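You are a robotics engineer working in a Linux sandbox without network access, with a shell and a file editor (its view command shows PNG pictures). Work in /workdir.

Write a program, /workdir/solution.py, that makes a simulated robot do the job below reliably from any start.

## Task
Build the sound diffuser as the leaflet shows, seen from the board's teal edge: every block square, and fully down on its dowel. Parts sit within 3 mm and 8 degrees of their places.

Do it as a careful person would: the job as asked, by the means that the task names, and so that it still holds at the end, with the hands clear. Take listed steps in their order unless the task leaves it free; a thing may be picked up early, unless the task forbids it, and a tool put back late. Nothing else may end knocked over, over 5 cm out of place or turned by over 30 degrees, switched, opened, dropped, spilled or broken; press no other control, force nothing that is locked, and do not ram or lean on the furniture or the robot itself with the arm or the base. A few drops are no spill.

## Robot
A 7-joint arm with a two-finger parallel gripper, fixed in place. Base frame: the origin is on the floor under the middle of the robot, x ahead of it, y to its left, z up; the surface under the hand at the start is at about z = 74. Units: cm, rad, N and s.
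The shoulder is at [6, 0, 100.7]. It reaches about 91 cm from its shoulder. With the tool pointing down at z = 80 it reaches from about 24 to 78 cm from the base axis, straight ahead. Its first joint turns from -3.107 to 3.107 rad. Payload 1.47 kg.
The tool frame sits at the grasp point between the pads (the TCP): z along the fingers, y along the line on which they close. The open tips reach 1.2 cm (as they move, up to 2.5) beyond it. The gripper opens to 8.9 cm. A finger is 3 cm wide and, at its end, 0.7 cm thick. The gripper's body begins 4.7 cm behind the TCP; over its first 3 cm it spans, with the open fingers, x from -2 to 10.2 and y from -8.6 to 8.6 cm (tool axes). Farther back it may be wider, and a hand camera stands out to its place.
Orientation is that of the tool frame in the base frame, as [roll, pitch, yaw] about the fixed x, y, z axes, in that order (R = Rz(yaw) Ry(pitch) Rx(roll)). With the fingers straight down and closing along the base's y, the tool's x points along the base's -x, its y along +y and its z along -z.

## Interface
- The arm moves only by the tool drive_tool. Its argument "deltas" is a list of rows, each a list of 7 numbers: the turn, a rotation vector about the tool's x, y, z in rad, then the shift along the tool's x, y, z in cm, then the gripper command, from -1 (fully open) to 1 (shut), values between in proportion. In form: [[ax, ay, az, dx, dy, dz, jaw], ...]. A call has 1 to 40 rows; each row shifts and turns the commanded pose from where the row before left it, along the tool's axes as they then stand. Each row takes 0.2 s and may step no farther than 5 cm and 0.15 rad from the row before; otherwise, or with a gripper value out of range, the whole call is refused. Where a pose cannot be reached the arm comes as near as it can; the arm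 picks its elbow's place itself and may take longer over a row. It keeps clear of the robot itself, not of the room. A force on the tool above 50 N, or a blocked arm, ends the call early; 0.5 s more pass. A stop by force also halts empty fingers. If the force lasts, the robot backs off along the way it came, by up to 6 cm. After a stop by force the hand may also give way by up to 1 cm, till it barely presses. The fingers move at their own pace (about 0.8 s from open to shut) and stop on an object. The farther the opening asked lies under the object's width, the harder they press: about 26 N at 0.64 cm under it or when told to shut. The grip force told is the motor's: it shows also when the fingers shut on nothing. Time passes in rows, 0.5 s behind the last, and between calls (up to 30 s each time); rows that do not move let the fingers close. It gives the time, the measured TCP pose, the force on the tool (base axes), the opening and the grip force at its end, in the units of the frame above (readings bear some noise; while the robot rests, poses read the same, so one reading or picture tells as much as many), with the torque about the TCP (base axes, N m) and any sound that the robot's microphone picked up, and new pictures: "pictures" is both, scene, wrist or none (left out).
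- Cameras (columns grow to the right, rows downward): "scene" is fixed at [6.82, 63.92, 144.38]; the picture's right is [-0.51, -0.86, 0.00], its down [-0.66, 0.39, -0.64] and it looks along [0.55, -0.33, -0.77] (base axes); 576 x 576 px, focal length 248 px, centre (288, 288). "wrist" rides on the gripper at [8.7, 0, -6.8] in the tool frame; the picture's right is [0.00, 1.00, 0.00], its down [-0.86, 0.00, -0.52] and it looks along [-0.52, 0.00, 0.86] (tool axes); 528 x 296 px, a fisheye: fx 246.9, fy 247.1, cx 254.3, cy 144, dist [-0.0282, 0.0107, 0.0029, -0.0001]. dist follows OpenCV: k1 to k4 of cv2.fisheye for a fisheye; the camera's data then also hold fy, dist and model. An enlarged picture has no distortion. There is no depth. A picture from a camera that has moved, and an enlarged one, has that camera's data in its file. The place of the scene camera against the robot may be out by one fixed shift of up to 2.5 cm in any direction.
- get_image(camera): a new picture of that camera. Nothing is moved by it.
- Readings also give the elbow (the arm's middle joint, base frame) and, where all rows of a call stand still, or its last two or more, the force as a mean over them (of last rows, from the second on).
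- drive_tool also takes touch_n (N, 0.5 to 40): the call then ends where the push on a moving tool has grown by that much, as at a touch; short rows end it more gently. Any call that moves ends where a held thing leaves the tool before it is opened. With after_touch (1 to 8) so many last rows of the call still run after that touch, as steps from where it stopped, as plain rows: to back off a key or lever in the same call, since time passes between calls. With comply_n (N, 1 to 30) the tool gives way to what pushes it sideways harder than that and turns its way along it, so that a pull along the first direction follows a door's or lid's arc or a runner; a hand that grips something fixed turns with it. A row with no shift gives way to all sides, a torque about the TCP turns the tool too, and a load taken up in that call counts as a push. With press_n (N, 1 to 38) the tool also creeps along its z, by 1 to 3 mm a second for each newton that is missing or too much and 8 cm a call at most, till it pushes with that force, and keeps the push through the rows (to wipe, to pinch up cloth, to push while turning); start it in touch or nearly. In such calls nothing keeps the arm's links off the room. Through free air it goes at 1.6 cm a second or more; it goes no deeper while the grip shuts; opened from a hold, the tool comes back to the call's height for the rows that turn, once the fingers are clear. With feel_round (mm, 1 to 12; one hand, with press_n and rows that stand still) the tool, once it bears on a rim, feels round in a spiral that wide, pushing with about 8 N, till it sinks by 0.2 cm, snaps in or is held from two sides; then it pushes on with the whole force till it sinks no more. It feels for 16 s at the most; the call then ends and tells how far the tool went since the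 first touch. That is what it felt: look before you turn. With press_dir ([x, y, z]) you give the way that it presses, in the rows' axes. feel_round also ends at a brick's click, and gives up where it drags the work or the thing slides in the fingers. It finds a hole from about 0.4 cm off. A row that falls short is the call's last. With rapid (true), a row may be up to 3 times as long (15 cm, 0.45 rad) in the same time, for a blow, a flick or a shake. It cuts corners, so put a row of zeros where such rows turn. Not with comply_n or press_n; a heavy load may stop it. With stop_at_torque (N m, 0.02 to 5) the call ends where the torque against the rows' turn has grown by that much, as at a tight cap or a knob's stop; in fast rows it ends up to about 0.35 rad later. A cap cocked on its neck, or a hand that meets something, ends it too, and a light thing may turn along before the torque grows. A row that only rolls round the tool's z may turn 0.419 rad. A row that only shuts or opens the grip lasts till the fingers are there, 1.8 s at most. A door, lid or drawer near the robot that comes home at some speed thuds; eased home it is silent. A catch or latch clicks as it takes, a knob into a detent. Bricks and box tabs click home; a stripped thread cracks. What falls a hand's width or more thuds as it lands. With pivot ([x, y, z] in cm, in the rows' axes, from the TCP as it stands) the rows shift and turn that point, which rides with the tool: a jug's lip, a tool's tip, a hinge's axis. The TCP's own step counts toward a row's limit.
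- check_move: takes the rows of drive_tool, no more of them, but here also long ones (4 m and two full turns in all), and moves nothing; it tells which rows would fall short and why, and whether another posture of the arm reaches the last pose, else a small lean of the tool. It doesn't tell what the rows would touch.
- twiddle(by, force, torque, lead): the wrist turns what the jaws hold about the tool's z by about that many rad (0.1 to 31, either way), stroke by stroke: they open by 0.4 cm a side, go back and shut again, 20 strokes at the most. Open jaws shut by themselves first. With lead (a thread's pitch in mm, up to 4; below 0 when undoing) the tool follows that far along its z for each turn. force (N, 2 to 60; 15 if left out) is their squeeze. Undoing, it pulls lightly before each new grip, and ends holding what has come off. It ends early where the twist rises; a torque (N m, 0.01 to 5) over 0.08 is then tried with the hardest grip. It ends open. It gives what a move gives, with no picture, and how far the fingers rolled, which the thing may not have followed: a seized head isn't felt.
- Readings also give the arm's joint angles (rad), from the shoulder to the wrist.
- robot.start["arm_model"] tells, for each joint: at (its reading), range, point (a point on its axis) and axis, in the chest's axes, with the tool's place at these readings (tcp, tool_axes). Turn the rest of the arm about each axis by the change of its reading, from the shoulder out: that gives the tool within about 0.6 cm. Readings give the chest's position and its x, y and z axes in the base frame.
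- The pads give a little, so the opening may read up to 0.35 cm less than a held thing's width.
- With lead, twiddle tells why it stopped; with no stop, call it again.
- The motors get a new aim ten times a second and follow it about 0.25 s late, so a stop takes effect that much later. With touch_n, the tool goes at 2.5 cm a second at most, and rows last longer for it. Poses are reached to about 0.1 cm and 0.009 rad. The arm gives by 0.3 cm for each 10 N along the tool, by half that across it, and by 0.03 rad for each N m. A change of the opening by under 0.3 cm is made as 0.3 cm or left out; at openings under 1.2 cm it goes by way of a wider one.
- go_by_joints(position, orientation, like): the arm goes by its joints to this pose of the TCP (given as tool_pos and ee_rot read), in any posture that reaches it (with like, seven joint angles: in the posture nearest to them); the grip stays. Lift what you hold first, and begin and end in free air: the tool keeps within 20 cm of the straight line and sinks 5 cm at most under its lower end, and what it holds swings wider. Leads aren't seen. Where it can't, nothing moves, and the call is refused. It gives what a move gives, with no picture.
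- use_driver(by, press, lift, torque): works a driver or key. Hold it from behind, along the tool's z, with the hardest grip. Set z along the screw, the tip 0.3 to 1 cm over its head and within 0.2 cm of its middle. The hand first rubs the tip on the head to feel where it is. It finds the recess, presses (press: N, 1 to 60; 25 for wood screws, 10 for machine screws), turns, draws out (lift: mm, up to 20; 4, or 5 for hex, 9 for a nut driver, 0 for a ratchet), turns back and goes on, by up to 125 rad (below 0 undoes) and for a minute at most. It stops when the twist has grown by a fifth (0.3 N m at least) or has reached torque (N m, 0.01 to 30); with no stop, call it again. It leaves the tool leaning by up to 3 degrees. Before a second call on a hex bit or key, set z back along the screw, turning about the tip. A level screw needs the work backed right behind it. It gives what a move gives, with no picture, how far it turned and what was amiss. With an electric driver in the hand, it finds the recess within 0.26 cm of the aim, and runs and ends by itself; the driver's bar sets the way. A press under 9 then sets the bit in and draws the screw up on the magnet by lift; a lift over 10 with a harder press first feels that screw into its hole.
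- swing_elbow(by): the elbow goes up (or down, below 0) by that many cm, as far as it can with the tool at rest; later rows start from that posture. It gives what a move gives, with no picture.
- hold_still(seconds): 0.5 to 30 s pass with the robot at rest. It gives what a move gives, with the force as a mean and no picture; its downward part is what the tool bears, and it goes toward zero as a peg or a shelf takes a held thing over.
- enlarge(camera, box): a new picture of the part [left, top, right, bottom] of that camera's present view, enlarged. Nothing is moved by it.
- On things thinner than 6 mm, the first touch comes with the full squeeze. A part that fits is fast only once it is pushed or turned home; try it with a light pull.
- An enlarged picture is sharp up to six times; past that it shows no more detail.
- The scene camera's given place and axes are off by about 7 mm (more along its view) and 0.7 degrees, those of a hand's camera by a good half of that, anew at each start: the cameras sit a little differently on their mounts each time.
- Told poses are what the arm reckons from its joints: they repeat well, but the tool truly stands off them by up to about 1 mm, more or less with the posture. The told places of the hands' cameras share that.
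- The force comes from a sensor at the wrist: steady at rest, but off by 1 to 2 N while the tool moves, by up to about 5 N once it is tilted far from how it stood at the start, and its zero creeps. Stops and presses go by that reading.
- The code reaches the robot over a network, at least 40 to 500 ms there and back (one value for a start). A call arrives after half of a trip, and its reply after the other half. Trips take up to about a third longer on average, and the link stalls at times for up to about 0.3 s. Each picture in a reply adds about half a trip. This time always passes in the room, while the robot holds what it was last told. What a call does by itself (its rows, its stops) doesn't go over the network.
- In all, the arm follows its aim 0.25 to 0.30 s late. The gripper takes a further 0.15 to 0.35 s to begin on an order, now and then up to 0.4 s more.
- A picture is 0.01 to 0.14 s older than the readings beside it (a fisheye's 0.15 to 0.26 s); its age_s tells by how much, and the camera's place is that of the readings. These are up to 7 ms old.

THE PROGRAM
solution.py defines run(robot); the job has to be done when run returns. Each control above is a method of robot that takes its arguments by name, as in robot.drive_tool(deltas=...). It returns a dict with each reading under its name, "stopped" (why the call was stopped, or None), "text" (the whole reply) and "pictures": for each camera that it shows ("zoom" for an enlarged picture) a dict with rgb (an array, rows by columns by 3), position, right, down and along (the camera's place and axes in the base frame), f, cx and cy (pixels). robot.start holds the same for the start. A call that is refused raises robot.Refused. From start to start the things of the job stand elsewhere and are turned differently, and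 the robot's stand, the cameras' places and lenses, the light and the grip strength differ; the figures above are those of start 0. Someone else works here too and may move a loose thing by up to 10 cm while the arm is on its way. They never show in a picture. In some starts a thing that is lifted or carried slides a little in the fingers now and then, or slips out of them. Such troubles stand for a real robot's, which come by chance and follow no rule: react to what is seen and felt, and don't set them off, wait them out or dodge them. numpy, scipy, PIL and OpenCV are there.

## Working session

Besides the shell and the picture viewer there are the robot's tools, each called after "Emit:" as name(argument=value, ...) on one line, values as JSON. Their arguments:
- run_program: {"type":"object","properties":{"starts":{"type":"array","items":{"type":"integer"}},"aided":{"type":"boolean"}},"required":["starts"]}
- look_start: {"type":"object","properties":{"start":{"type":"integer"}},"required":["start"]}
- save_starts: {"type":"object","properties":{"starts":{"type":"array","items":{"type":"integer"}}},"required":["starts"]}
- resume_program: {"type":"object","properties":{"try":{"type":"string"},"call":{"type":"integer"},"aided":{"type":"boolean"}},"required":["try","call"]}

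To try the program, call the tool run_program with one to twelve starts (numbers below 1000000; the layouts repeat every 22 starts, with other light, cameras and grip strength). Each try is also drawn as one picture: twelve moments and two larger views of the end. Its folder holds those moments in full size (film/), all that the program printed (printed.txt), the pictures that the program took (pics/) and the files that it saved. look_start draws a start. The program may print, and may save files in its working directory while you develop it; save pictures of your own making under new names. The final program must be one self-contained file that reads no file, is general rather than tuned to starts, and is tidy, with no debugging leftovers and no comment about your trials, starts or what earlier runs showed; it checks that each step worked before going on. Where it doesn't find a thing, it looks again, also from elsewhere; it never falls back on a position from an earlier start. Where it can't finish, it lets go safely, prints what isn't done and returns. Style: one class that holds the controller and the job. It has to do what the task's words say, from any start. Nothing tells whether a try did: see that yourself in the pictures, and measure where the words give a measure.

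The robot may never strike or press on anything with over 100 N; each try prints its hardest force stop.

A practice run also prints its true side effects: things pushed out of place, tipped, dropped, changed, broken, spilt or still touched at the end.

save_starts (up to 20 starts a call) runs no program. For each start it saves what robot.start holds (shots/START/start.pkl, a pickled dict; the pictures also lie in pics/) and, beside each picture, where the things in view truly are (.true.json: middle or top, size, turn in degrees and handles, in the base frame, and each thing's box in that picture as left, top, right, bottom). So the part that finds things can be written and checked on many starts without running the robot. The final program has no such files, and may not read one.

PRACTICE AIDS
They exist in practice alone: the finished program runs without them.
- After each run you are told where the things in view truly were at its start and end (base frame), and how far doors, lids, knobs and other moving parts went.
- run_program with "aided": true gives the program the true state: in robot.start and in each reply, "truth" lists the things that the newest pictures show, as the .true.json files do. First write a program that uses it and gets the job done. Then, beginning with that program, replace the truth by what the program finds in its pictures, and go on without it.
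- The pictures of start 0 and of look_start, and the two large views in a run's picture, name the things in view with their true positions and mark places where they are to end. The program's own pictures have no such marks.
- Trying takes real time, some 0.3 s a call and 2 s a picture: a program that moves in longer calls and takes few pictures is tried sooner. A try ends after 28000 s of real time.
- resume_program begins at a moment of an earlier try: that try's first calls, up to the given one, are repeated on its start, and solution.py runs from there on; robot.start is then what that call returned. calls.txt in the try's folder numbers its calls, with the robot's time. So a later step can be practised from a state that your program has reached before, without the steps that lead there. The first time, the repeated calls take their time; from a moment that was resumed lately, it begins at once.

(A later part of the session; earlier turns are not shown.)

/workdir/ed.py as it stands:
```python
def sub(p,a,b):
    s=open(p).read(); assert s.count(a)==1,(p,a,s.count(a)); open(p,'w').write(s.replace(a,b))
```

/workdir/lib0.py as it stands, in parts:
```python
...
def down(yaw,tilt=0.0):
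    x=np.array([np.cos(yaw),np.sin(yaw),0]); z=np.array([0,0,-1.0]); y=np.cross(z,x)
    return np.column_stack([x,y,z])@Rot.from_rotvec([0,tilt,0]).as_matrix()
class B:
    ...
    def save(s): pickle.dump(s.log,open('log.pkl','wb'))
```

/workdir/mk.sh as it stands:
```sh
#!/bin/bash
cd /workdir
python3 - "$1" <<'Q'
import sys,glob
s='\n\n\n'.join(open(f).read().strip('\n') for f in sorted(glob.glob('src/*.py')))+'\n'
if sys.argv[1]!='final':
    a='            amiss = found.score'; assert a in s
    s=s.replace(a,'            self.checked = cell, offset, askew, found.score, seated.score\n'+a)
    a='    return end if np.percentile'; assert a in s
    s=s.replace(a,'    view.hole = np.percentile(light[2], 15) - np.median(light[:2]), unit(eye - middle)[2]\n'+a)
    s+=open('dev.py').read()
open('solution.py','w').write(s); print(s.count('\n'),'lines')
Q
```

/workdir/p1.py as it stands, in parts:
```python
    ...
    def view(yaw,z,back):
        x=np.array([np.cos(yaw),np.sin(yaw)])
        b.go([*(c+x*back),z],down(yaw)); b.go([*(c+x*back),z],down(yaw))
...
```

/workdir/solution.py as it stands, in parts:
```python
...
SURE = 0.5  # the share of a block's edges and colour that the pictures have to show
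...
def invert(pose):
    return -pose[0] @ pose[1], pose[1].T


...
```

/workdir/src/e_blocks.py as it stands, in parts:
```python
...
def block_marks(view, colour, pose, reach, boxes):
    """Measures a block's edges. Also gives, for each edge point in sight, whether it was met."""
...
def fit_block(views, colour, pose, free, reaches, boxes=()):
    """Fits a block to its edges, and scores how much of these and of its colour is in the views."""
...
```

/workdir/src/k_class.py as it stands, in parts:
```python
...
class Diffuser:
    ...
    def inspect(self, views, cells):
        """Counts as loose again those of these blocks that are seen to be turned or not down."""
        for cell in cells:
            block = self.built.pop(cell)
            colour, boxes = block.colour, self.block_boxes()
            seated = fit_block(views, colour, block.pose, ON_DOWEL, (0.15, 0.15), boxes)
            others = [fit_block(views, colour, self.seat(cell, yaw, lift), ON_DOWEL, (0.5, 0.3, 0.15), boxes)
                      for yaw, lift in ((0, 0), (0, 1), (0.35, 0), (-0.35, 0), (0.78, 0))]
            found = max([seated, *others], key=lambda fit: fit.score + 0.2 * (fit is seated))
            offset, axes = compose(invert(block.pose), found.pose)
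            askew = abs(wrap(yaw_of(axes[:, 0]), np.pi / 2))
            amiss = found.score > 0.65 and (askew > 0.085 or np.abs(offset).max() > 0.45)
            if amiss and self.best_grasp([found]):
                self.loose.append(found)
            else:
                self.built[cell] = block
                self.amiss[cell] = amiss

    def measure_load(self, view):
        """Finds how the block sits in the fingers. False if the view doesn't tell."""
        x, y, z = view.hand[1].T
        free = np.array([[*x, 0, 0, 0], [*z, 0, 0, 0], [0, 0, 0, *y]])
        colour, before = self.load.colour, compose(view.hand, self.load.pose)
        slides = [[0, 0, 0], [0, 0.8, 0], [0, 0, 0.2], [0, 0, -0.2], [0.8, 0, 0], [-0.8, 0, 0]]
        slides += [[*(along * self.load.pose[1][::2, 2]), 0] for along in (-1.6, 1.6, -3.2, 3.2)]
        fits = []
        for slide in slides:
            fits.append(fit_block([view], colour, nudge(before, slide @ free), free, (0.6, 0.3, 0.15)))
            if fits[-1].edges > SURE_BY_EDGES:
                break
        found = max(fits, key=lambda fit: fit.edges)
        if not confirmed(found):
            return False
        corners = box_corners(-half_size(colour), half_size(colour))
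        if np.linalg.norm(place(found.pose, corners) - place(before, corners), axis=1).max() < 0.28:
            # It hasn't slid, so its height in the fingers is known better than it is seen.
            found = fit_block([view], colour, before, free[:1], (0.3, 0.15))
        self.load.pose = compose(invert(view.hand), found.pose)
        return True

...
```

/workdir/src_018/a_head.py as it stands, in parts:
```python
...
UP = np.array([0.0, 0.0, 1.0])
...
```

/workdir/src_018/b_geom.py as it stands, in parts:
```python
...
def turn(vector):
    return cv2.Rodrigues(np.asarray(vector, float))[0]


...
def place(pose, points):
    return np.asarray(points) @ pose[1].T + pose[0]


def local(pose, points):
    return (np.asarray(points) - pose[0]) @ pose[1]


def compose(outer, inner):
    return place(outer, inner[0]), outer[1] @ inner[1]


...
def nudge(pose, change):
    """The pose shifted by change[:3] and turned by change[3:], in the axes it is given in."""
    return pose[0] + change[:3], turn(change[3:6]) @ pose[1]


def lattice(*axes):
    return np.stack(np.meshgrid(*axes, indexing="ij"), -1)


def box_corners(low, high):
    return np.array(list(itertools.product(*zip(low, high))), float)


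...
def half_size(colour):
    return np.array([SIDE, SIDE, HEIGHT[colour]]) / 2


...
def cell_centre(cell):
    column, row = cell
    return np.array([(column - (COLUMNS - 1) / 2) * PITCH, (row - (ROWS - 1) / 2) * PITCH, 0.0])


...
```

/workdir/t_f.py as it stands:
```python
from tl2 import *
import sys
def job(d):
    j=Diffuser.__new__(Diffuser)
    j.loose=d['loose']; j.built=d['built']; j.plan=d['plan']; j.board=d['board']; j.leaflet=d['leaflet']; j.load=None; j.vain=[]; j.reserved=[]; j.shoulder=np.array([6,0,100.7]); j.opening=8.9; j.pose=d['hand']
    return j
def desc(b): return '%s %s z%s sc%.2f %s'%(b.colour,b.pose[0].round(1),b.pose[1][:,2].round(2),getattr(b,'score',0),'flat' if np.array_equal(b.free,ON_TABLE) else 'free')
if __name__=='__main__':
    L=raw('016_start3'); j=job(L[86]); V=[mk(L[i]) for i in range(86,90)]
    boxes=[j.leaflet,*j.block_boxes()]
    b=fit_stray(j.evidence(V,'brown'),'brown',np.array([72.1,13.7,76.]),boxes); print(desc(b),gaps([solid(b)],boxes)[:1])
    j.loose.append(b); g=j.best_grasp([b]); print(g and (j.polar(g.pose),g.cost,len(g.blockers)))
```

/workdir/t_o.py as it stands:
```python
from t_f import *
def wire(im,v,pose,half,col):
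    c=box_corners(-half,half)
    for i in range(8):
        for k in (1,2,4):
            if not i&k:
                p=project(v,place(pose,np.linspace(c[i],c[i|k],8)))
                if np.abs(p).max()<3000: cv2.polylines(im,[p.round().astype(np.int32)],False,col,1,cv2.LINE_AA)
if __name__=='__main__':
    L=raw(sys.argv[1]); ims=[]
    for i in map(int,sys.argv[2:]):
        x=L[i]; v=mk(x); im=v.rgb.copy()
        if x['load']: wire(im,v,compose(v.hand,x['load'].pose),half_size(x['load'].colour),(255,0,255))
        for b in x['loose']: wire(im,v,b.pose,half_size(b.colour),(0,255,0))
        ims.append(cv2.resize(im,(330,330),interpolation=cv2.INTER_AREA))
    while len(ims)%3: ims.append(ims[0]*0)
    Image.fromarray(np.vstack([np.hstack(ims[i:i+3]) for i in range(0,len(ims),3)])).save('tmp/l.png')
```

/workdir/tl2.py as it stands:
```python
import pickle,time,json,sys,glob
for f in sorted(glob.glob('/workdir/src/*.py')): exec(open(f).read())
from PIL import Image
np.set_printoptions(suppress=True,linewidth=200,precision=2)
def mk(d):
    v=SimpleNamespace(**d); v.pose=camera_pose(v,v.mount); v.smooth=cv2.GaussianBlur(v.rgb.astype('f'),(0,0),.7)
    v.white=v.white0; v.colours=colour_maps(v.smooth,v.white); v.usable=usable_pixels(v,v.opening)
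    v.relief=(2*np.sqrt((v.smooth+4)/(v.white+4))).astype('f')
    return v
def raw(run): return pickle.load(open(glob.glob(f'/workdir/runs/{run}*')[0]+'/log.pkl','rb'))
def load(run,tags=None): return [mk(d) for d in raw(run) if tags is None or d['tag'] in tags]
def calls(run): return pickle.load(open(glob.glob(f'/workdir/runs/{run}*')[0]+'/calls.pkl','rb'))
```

```bash
cd /workdir && export OMP_NUM_THREADS=1 && cat > t_mo.py <<'E'
from t_o import *
old={}; 
for f in sorted(glob.glob('/workdir/src_018/*.py')): exec(open(f).read(),old)
ims=[]
for a in sys.argv[1:]:
    run,i=a.split(':'); x=pickle.load(open(f'runs/{run}/log.pkl','rb'))[int(i)]; v=mk(x); im=v.rgb.copy()
    for D,col in ((old['Diffuser'],(255,0,255)),(Diffuser,(0,255,0))):
        j=D.__new__(D); j.load=SimpleNamespace(**vars(x['load'])); ok=j.measure_load(v); P=compose(v.hand,j.load.pose)
        wire(im,v,P,half_size(j.load.colour),col)
        met=block_marks(v,j.load.colour,P,.15,())[1]; print(a,ok,met.sum(),len(met),end=' | ')
    print(v.rgb.shape,'before',x['load'].pose[0],round(float(np.degrees(np.arctan2(x['load'].pose[1][0,2],-x['load'].pose[1][2,2]))),1))
    h=im.shape[0]; ims.append(cv2.resize(im[int(h*.3):int(h*.9),int(h*.2):int(h*.8)],(330,330),interpolation=cv2.INTER_AREA))
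while len(ims)%3: ims.append(ims[0]*0)
Image.fromarray(np.vstack([np.hstack(ims[i:i+3]) for i in range(0,len(ims),3)])).save('tmp/l.png')
E
python3 t_mo.py 015_start5:22 015_start5:23 018_start23:83 018_start32:65 017_start14:118 015_start0:75 015_start7:34 018_start42:154 017_start14:82
```

```text
015_start5:22 True 25 34 | 015_start5:22 True 33 34 | (528, 528, 3) before [0.03 0.   1.69] -0.3
015_start5:23 True 25 33 | 015_start5:23 True 36 36 | (528, 528, 3) before [0.08 0.   2.61] 8.0
018_start23:83 True 26 36 | 018_start23:83 True 36 36 | (528, 528, 3) before [0.04 0.   2.9 ] -0.5
018_start32:65 True 24 34 | 018_start32:65 True 39 39 | (528, 528, 3) before [-0.02  0.    2.9 ] 0.1
017_start14:118 False 1 16 | 017_start14:118 False 1 16 | (528, 528, 3) before [-2.49  0.    3.95] 43.0
015_start0:75 True 20 26 | 015_start0:75 True 30 30 | (528, 528, 3) before [-0.48  0.    2.12] 25.5
015_start7:34 True 18 18 | 015_start7:34 True 34 34 | (528, 528, 3) before [-0.4   0.    2.14] 25.8
018_start42:154 True 43 54 | 018_start42:154 True 53 54 | (528, 528, 3) before [0.02 0.   5.45] -0.3
017_start14:82 True 18 18 | 017_start14:82 True 27 30 | (528, 528, 3) before [-0.72  0.    1.66] -29.9
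```

View /workdir/tmp/l.png

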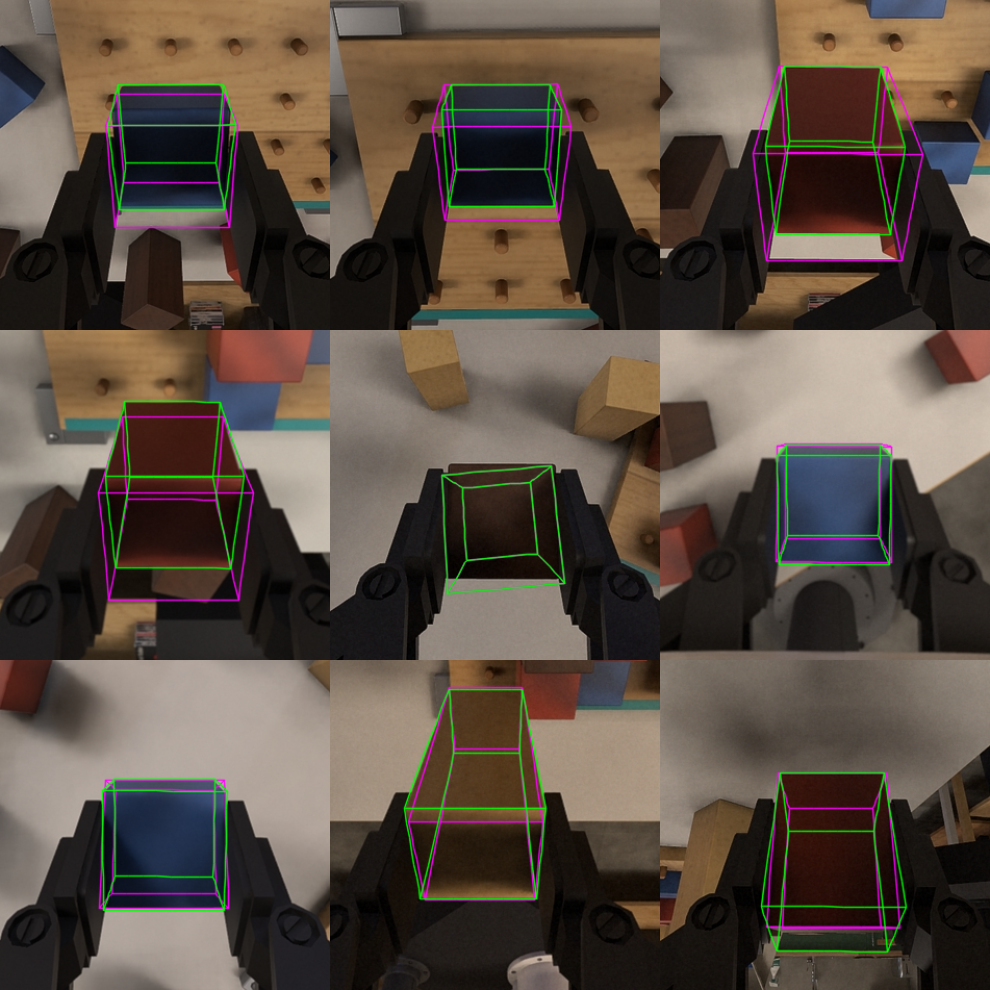

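```bash
cd /workdir && export OMP_NUM_THREADS=1 && python3 - <<'E'
from ed import sub
K='src/k_class.py'
sub(K,'''        slides = [[0, 0, 0], [0, 0.8, 0], [0, 0, 0.2], [0, 0, -0.2], [0.8, 0, 0], [-0.8, 0, 0]]
        slides += [[*(along * self.load.pose[1][::2, 2]), 0] for along in (-1.6, 1.6, -3.2, 3.2)]
        fits = []
        for slide in slides:
            fits.append(fit_block([view], colour, nudge(before, slide @ free), free, (0.6, 0.3, 0.15)))
            if fits[-1].edges > SURE_BY_EDGES:
                break
        found = max(fits, key=lambda fit: fit.edges)
''','''        slides = lattice([0, -0.8, 0.8, -2.4, 2.4], [0], [0, 0.8, 1.6, -0.8], [0], [0, -0.3, 0.3], [0])
        found = fit_block([view], colour, before, free, (0.2, 0.15))
        for slide in sorted(slides.reshape(-1, 6), key=lambda slide: np.abs(slide) @ [1, 0, 1, 0, 3, 0]):
            if found.edges > 0.93:
                break
            guess = compose(compose(view.hand, (slide[:3], turn(slide[3:]))), self.load.pose)
            found = max(found, fit_block([view], colour, guess, free, (0.6, 0.3, 0.15)),
                        key=lambda fit: fit.edges - 0.03 * (fit is not found))
''')
E
cat > t_ml.py <<'E'
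from t_f import *
old={}; 
for f in sorted(glob.glob('/workdir/src_018/*.py')): exec(open(f).read(),old)
E=[];T=[];D=[]
for d in sorted(sum([glob.glob(f'runs/{r}*') for r in sys.argv[1:]],[])):
    L=pickle.load(open(d+'/log.pkl','rb'))
    for i,x in enumerate(L):
        if x['tag'] in('set_on','park') and x['load']:
            v=mk(x); r=[]
            for K in (old['Diffuser'],Diffuser):
                j=K.__new__(K); j.load=SimpleNamespace(**vars(x['load'])); t=time.time(); ok=j.measure_load(v); r.append((ok,j.load.pose))
            T.append(time.time()-t)
            met=block_marks(v,j.load.colour,compose(v.hand,j.load.pose),.15,())[1]; e=met.sum()/max(25,len(met)); E.append(e); D.append(np.abs(r[0][1][0]-r[1][1][0]).max())
            if r[0][0]!=r[1][0] or D[-1]>.12 or e<.8:
                print(d[5:],i,x['tag'],x['load'].colour,'e%.2f'%e,*['%s %s %.0f'%(ok,p[0][::2].round(2),np.degrees(np.arctan2(p[1][0,2],-p[1][2,2]))) for ok,p in r])
print(len(E),np.percentile(E,[1,5,20,50]),np.percentile(T,[50,90,99,100]),np.percentile(D,[50,90,95]))
E
python3 t_ml.py 015 016 017 018
```

```text
015_start0 75 park blue e1.00 True [-0.15  1.93] 32 True [-0.48  2.12] 25
015_start0 109 set_on brown e0.95 True [-0.02  4.19] 0 True [0.11 3.49] -2
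015_start19 69 park blue e1.00 True [-0.05  1.96] 32 True [-0.37  2.11] 26
015_start19 140 set_on brown e0.95 True [-0.14  4.31] -2 True [0.  4.2] 0
015_start4 30 set_on blue e0.96 True [-0.06  1.63] -0 True [0.1  1.55] -12
015_start4 49 set_on red e0.97 True [-0.08  2.98] -0 True [-0.2  3. ] -6
015_start5 22 set_on blue e0.97 True [0.08 2.61] 8 True [0.07 3.27] -2
015_start5 23 set_on blue e1.00 True [0.49 2.47] 0 True [-0.1   3.66] 9
015_start5 68 park blue e1.00 True [-0.17  1.86] 36 True [-0.46  2.08] 26
015_start5 163 set_on tan e1.00 True [-0.06  5.5 ] 0 True [-0.19  5.8 ] -1
015_start7 30 set_on blue e0.96 True [-0.05  1.62] 0 True [-0.41  2.15] -2
015_start7 34 park blue e1.00 True [-0.18  2.01] 44 True [-0.22  2.14] 26
015_start8 158 set_on tan e0.92 True [-0.04  5.48] -0 True [-0.24  5.63] -3
015_start9 73 park brown e0.94 True [-0.61  4.66] 8 True [-0.49  4.49] 9
016_start6 48 set_on blue e0.96 True [0.11 1.39] 2 True [-0.04  1.63] -0
016_start7 34 park blue e1.00 True [-0.45  1.74] 39 True [-0.88  2.09] 28
017_start14 34 park blue e1.00 True [-0.76  2.31] 49 True [-0.55  2.43] 34
017_start14 82 park red e0.96 True [-0.86  1.89] -32 True [-0.69  1.66] -30
017_start14 118 park brown e0.52 False [-2.49  3.95] 43 True [-3.05  5.03] 44
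017_start3 30 set_on blue e0.96 True [-0.08  1.7 ] -0 True [0.18 1.37] -7
017_start3 122 set_on brown e0.95 True [0.18 4.02] -2 True [-0.04  4.17] -0
017_start4 22 set_on blue e0.96 True [0.03 1.68] -0 True [-0.08  1.93] -11
017_start4 77 park red e0.84 True [-0.11  1.78] -96 True [-0.06  1.41] -100
017_start6 34 park blue e0.88 True [0.05 2.49] 34 True [0.18 1.73] 63
017_start6 105 park red e0.92 True [0.27 2.52] -57 True [0.04 2.73] -62
017_start6 169 set_on tan e0.92 True [0.04 5.5 ] -0 True [0.07 5.15] -2
017_start7 30 set_on blue e0.96 True [-0.    1.66] 0 True [-1.86  1.84] -32
017_start7 34 park blue e0.94 True [-0.28  2.03] 45 True [-0.47  2.31] 23
018_start11 56 park blue e1.00 True [-0.03  1.89] 34 True [-0.36  2.11] 26
018_start11 71 set_on red e1.00 True [0.09 2.92] -0 True [-0.09  3.13] -1
018_start12 84 park blue e0.92 True [0.23 3.29] 39 True [0.24 3.03] 49
018_start13 38 set_on red e0.77 True [0.17 2.92] 0 True [0.17 2.92] 0
018_start13 46 set_on red e1.00 True [0.19 2.62] 1 True [-0.    2.89] 0
018_start13 66 set_on brown e0.98 True [0.26 4.  ] -1 True [0.02 4.16] -0
018_start13 81 set_on tan e1.00 True [0.09 5.5 ] -0 True [-0.07  5.74] -2
018_start13 112 park tan e1.00 False [-0.69  5.6 ] 8 True [-0.7  5.6] 8
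018_start18 110 set_on brown e0.93 True [0.14 4.11] -2 True [-0.01  4.19] 0
018_start18 159 park tan e0.98 True [-0.3   2.08] 57 True [-2.73  3.65] 60
018_start18 173 park tan e1.00 True [-0.82  2.44] 58 True [-2.7   3.65] 60
018_start21 81 set_on brown e0.95 True [0.12 3.94] 0 True [0.01 4.21] 0
018_start21 85 set_on brown e0.98 True [0.13 4.06] -2 True [-0.06  4.18] 0
018_start21 87 set_on brown e0.88 True [-0.24  4.26] -3 True [-0.11  4.06] -2
018_start23 34 park blue e1.00 True [-0.21  1.98] 37 True [-0.4   2.15] 26
018_start23 83 set_on red e1.00 True [0.71 2.06] 1 True [-0.15  3.59] -5
018_start32 65 set_on red e1.00 True [-0.02  2.62] 6 True [-0.06  3.78] 1
018_start32 66 set_on red e1.00 True [0.25 2.87] -3 True [-0.08  3.77] 1
018_start32 67 set_on red e1.00 True [-0.05  3.49] -2 True [-0.14  3.79] -0
018_start38 76 park brown e0.95 True [-1.99  4.22] 34 True [-3.    3.43] 57
018_start42 111 park red e0.72 True [-0.57  1.91] 133 True [-0.57  1.91] 133
018_start42 127 set_on brown e0.98 True [0.01 4.22] -0 True [-0.15  4.25] -4
018_start42 154 set_on tan e0.98 True [-0.38  6.18] -3 True [-0.05  5.87] 1
610 [0.85 0.92 0.96 1.  ] [0.01 0.01 0.21 0.26] [0.   0.   0.24]
```

```bash
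cd /workdir && export OMP_NUM_THREADS=1 && cat > t_gt.py <<'E'
from t_f import *
import re
# ground truth of the load's foot (tool frame) from where it seated
G=[]
for d in sorted(glob.glob('runs/01[5678]_*')):
    L=pickle.load(open(d+'/log.pkl','rb')); C={c['n']:c for c in pickle.load(open(d+'/calls.pkl','rb'))}
    T=[l.split() for l in open(d+'/trace.txt')]
    ins=[(int(w[0]),w[3]=='True') for w in T if len(w)>3 and w[2]=='insert']
    for i,x in enumerate(L):
        if x['tag']=='set_on' and x['load']:
            nxt=[(n,ok) for n,ok in ins if n>x['n']]
            if not nxt or not nxt[0][1] or i+1>=len(L) or L[i+1]['n']<nxt[0][0]: continue
            c=C[nxt[0][0]]; hand=np.array(c['tool_pos']),Rotation.from_euler('xyz',c['ee_rot']).as_matrix()
            y=L[i+1]; cell=[k for k in y['built'] if k not in x['built']][0]; board=L[min(i+2,len(L)-1)]['board']
            foot=local(hand,place(board,cell_centre(cell)))
            G.append((d[5:],i,x,foot))
pickle.dump(G,open('tmp/gt.pkl','wb')); print(len(G))
E
python3 t_gt.py
cat > t_gv.py <<'E'
from t_f import *
G=pickle.load(open('tmp/gt.pkl','rb'))
out=[]
for run,i,x,foot in G:
    v=mk(x); ld=x['load']; colour=ld.colour; X,Y,Z=v.hand[1].T; free=np.array([[*X,0,0,0],[*Z,0,0,0],[0,0,0,*Y]]); before=compose(v.hand,ld.pose)
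    corners=box_corners(-half_size(colour),half_size(colour))
    def rec(f): return dict(e=f.edges,s=f.score,foot=local(v.hand,place(f.pose,-half_size(colour)*UP)),disp=np.linalg.norm(place(f.pose,corners)-place(before,corners),axis=1).max(),pitch=np.degrees(np.arcsin((v.hand[1].T@f.pose[1])[0,2])))
    r=dict(run=run,i=i,colour=colour,true=foot,X=rec(fit_block([v],colour,before,free[:1],(.3,.15))),A=rec(fit_block([v],colour,before,free,(.2,.15))),B=rec(fit_block([v],colour,before,free,(.6,.3,.15))))
    r['G']=[]
    if min(r['A']['e'],r['B']['e'],r['X']['e'])<.9:
      for s in lattice([0,-.8,.8,-2.4,2.4],[0],[0,.8,1.6,-.8],[0],[0,-.3,.3],[0]).reshape(-1,6):
        g=compose(compose(v.hand,(s[:3],turn(s[3:]))),ld.pose); r['G'].append({**rec(fit_block([v],colour,g,free,(.6,.3,.15))),'slide':s})
    out.append(r)
pickle.dump(out,open('tmp/gv.pkl','wb'))
for k in 'XAB':
    e=np.array([r[k]['foot']-r['true'] for r in out]); print(k,np.median(e,0),np.percentile(np.abs(e-np.median(e,0)),[50,90,97],axis=0)[:,::2].T.round(2).tolist(),np.percentile([r[k]['e'] for r in out],[3,10,50]))
for r in out:
    if r['X']['e']<.8 or np.abs(r['X']['foot']-r['true'])[::2].max()>.3:
        g=max(r['G'],key=lambda g:g['e']-.03*g['disp']) if r['G'] else None
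        print(r['run'][1:],r['i'],r['colour'][:3],*['%s e%.2f %s %.0f'%(k,q['e'],(q['foot']-r['true'])[::2].round(2),q['pitch']) for k,q in (('X',r['X']),('A',r['A']),('B',r['B']),('G',g)) if q])
E
python3 t_gv.py
```

```text
485
X [ 0.04 -0.   -0.02] [[0.04, 0.09, 0.18], [0.03, 0.09, 0.32]] [0.84 0.93 1.  ]
A [ 0.02 -0.   -0.  ] [[0.05, 0.12, 0.2], [0.04, 0.11, 0.27]] [0.88 0.92 1.  ]
B [ 0.03 -0.   -0.  ] [[0.05, 0.11, 0.18], [0.04, 0.11, 0.17]] [0.91 0.95 1.  ]
15_start0 58 blu X e1.00 [-0.06 -0.35] -0 A e1.00 [-0.15 -0.29] 1 B e1.00 [-0.15 -0.29] 1
15_start0 101 red X e0.78 [ 0.09 -0.7 ] -0 A e0.71 [-0.25 -0.37] -1 B e0.94 [-0.03 -0.18] -5 G e0.97 [-0.23  0.02] 0
15_start0 125 tan X e0.79 [-0.04 -0.75] -0 A e0.85 [ 0.13 -0.73] -1 B e0.98 [-0.01 -0.08] -3 G e0.98 [-0.01 -0.08] -3
15_start19 22 blu X e0.65 [ 0.25 -0.41] -0 A e0.62 [ 0.62 -0.8 ] -4 B e1.00 [ 0.05 -0.02] -2 G e1.00 [ 0.05 -0.02] -2
15_start19 177 tan X e0.87 [ 0.05 -0.65] 0 A e1.00 [-0.02 -0.38] -1 B e1.00 [-0.02 -0.38] -1 G e1.00 [-0.02 -0.38] -1
15_start2 91 tan X e1.00 [0.34 0.04] -0 A e0.98 [ 0.37 -0.03] -0 B e1.00 [ 0.37 -0.02] -0
15_start5 107 bro X e0.77 [ 0.16 -0.38] -0 A e0.82 [ 0.13 -0.19] -1 B e1.00 [0.02 0.01] 0 G e1.00 [0.02 0.01] 0
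15_start8 98 bro X e0.82 [ 0.08 -0.91] 0 A e0.77 [ 0.12 -0.66] -2 B e0.96 [-0.07 -0.15] -3 G e1.00 [ 0.  -0.3] -1
16_start7 101 tan X e1.00 [ 0.32 -0.04] 1 A e1.00 [ 0.31 -0.05] 1 B e1.00 [ 0.31 -0.05] 1
18_start11 75 red X e0.50 [ 0.22 -0.31] 0 A e0.79 [ 0.35 -0.1 ] -4 B e1.00 [0.15 0.07] 2 G e1.00 [0.15 0.06] 2
18_start13 38 red X e0.77 [ 0.14 -0.24] 0 A e1.00 [ 0.04 -0.09] -0 B e1.00 [-0.02  0.03] -0 G e1.00 [-0.02  0.03] -0
18_start18 90 red X e0.86 [ 0.16 -0.35] -0 A e0.82 [ 0.24 -0.42] -3 B e1.00 [-0.02 -0.  ] -1 G e1.00 [-0.04 -0.03] 1
18_start18 106 bro X e0.82 [-0.22 -0.36] 0 A e1.00 [ 0.04 -0.51] -1 B e1.00 [ 0.03 -0.51] -1 G e1.00 [ 0.03 -0.51] -1
18_start18 111 bro X e0.82 [ 0.31 -0.16] -2 A e0.98 [-0.01  0.04] -1 B e0.98 [-0.02  0.04] -1 G e0.98 [ 0.01 -0.09] -0
18_start21 87 bro X e0.88 [ 0.1  -0.51] -2 A e1.00 [ 0.02 -0.43] -0 B e1.00 [ 0.05 -0.31] -3 G e1.00 [-0.09 -0.39] 1
18_start23 84 red X e0.57 [ 0.6  -1.46] 1 A e0.47 [ 0.55 -1.32] 1 B e1.00 [-0.05  0.02] -1 G e1.00 [-0.05  0.02] -1
18_start23 138 tan X e0.85 [ 0.2  -0.41] -0 A e0.81 [ 0.2  -0.36] -1 B e1.00 [ 0.13 -0.07] -1 G e1.00 [ 0.11 -0.09] -0
18_start23 149 tan X e1.00 [ 0.09 -0.44] 0 A e1.00 [ 0.09 -0.46] 0 B e1.00 [ 0.06 -0.35] -1
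18_start32 67 red X e0.53 [ 0.4  -0.97] -3 A e0.65 [ 0.36 -0.67] -8 B e0.86 [ 0.07 -0.35] -2 G e1.00 [-0.11 -0.04] -0
18_start42 56 blu X e0.77 [ 0.25 -0.34] 0 A e0.77 [ 0.26 -0.38] 1 B e1.00 [0.05 0.02] -1 G e1.00 [0.05 0.01] -1
18_start42 154 tan X e0.77 [ 0.03 -0.72] -0 A e0.87 [ 0.17 -0.61] -2 B e0.80 [-0.01 -0.  ] -3 G e0.98 [-0.03 -0.31] 1
```

```bash
cd /workdir && export OMP_NUM_THREADS=1 && python3 - <<'E'
from ed import sub
K='src/k_class.py'
sub(K,'''        slides = lattice([0, -0.8, 0.8, -2.4, 2.4], [0], [0, 0.8, 1.6, -0.8], [0], [0, -0.3, 0.3], [0])
        found = fit_block([view], colour, before, free, (0.2, 0.15))
        for slide in sorted(slides.reshape(-1, 6), key=lambda slide: np.abs(slide) @ [1, 0, 1, 0, 3, 0]):
            if found.edges > 0.93:
                break
            guess = compose(compose(view.hand, (slide[:3], turn(slide[3:]))), self.load.pose)
            found = max(found, fit_block([view], colour, guess, free, (0.6, 0.3, 0.15)),
                        key=lambda fit: fit.edges - 0.03 * (fit is not found))
''','''        slides = [[0, 0, 0], [0, 0.8, 0], [0, 0, 0.2], [0, 0, -0.2], [0.8, 0, 0], [-0.8, 0, 0]]
        slides += [[*(along * self.load.pose[1][::2, 2]), 0] for along in (-1.6, 1.6, -3.2, 3.2)]
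        fits = []
        for slide in slides:
            fits.append(fit_block([view], colour, nudge(before, slide @ free), free, (0.6, 0.3, 0.15)))
            if fits[-1].edges > SURE_BY_EDGES:
                break
        found = max(fits, key=lambda fit: fit.edges)
''')
E
python3 t_ml.py 015 018 | cut -c1-120; ./mk.sh; grep -n "\.score" src/*.py | cut -c1-150 | head -30
```

```text
015_start0 75 park blue e1.00 True [-0.15  1.93] 32 True [-0.48  2.12] 25
015_start19 69 park blue e1.00 True [-0.05  1.96] 32 True [-0.37  2.11] 26
015_start5 22 set_on blue e0.97 True [0.08 2.61] 8 True [0.07 3.27] -2
015_start5 23 set_on blue e1.00 True [0.49 2.47] 0 True [-0.1   3.66] 9
015_start5 68 park blue e1.00 True [-0.17  1.86] 36 True [-0.46  2.08] 26
015_start7 34 park blue e1.00 True [-0.18  2.01] 44 True [-0.22  2.14] 26
018_start11 56 park blue e1.00 True [-0.03  1.89] 34 True [-0.36  2.11] 26
018_start13 38 set_on red e0.77 True [0.17 2.92] 0 True [0.17 2.92] 0
018_start13 112 park tan e1.00 False [-0.69  5.6 ] 8 True [-0.7  5.6] 8
018_start18 159 park tan e0.98 True [-0.3   2.08] 57 True [-2.71  3.64] 60
018_start18 173 park tan e1.00 True [-0.82  2.44] 58 True [-2.7   3.65] 60
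018_start23 34 park blue e1.00 True [-0.21  1.98] 37 True [-0.4   2.15] 26
018_start23 83 set_on red e1.00 True [0.71 2.06] 1 True [-0.06  3.55] -1
018_start32 65 set_on red e1.00 True [-0.02  2.62] 6 True [-0.06  3.78] 1
018_start32 66 set_on red e1.00 True [0.25 2.87] -3 True [-0.08  3.77] 1
018_start42 111 park red e0.72 True [-0.57  1.91] 133 True [-0.57  1.91] 133
018_start42 154 set_on tan e0.98 True [-0.38  6.18] -3 True [-0.05  5.87] 1
393 [0.84 0.91 0.96 1.  ] [0.01 0.01 0.02 0.03] [0. 0. 0.]
1558 lines
src/e_blocks.py:65:    return found.score > SURE or found.edges > SURE_BY_EDGES
src/e_blocks.py:120:                found.append(max(tries, key=lambda block: block.score))
src/e_blocks.py:124:                             if other.score > SURE and 4 < apart(other.pose[0], block.pose[0]) < 20]
src/e_blocks.py:127:    for block in sorted(found, key=lambda block: -block.score):
src/e_blocks.py:128:        if block.score > SURE and all(apart(block.pose[0], other.pose[0]) > 3.6 for other in kept):
src/e_blocks.py:193:    return max(tries, key=lambda block: block.score + 0.1 * (block.free is ON_TABLE))
src/k_class.py:383:        for guess in sorted(guesses, key=lambda guess: -guess.score)[:3]:
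src/k_class.py:384:            close = self.look_round(guess.pose[0]) if guess.score > SURE / 2 else []
src/k_class.py:387:                if block.score > SURE and gaps([solid(block)], self.block_boxes()).min() > -0.8:
src/k_class.py:407:            found = max([seated, *others], key=lambda fit: fit.score + 0.2 * (fit is seated))
src/k_class.py:410:            amiss = found.score > 0.65 and (askew > 0.085 or np.abs(offset).max() > 0.45)
```

```bash
cd /workdir && python3 - <<'E'
import glob,re,numpy as np
one=[];many=[]
for f in sorted(glob.glob('runs/01[5678]_*/trace.txt')):
    g={}
    for l in open(f):
        w=l.split()
        if len(w)>3 and w[2]=='inspect': g.setdefault(w[0],[]).append(float(w[-2]))
    for n,s in g.items():
        (one if len(s)==1 else many).append((min(s),f[5:-10],n,len(s)))
print(sorted(one)[:8]); print(sorted(many)[:14],len(many))
E
```

```text
[(0.59, '015_start8', '489', 1), (0.59, '018_start18', '561', 1), (0.6, '018_start21', '456', 1), (0.62, '015_start19', '665', 1), (0.62, '017_start3', '580', 1), (0.62, '017_start6', '748', 1), (0.63, '017_start14', '945', 1), (0.64, '018_start13', '375', 1)]
[(0.13, '018_start18', '828', 16), (0.51, '015_start4', '557', 17), (0.56, '015_start0', '759', 17), (0.58, '018_start11', '816', 16), (0.6, '017_start4', '892', 17), (0.62, '018_start11', '858', 17), (0.63, '016_start4', '801', 17), (0.64, '017_start6', '925', 17), (0.65, '018_start12', '744', 17), (0.66, '017_start9', '648', 16), (0.67, '015_start19', '924', 16), (0.68, '017_start14', '959', 17), (0.69, '015_start7', '555', 17), (0.69, '018_start15', '531', 17)] 92
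```

```bash
cd /workdir && export OMP_NUM_THREADS=1 && python3 - <<'E'
from ed import sub
K='src/k_class.py'
sub(K,'''            offset, axes = compose(invert(block.pose), found.pose)
''','''            if found.score < SURE / 2 and not self.load:
                raise InterruptedError(f"a {colour} block is not on its dowel")
            offset, axes = compose(invert(block.pose), found.pose)
''')
sub(K,'''        """Counts as loose again those of these blocks that are seen to be turned or not down."""''','''        """Takes those of these blocks out of the built ones that are turned, not down or gone."""''')
E
./mk.sh; awk 'length>110{print FILENAME": "FNR": "length}' src/*.py; python3 -m pyflakes solution.py 2>&1 | head
```

```text
1560 lines
src/k_class.py: 687: 111
python3.13: No module named pyflakes
```

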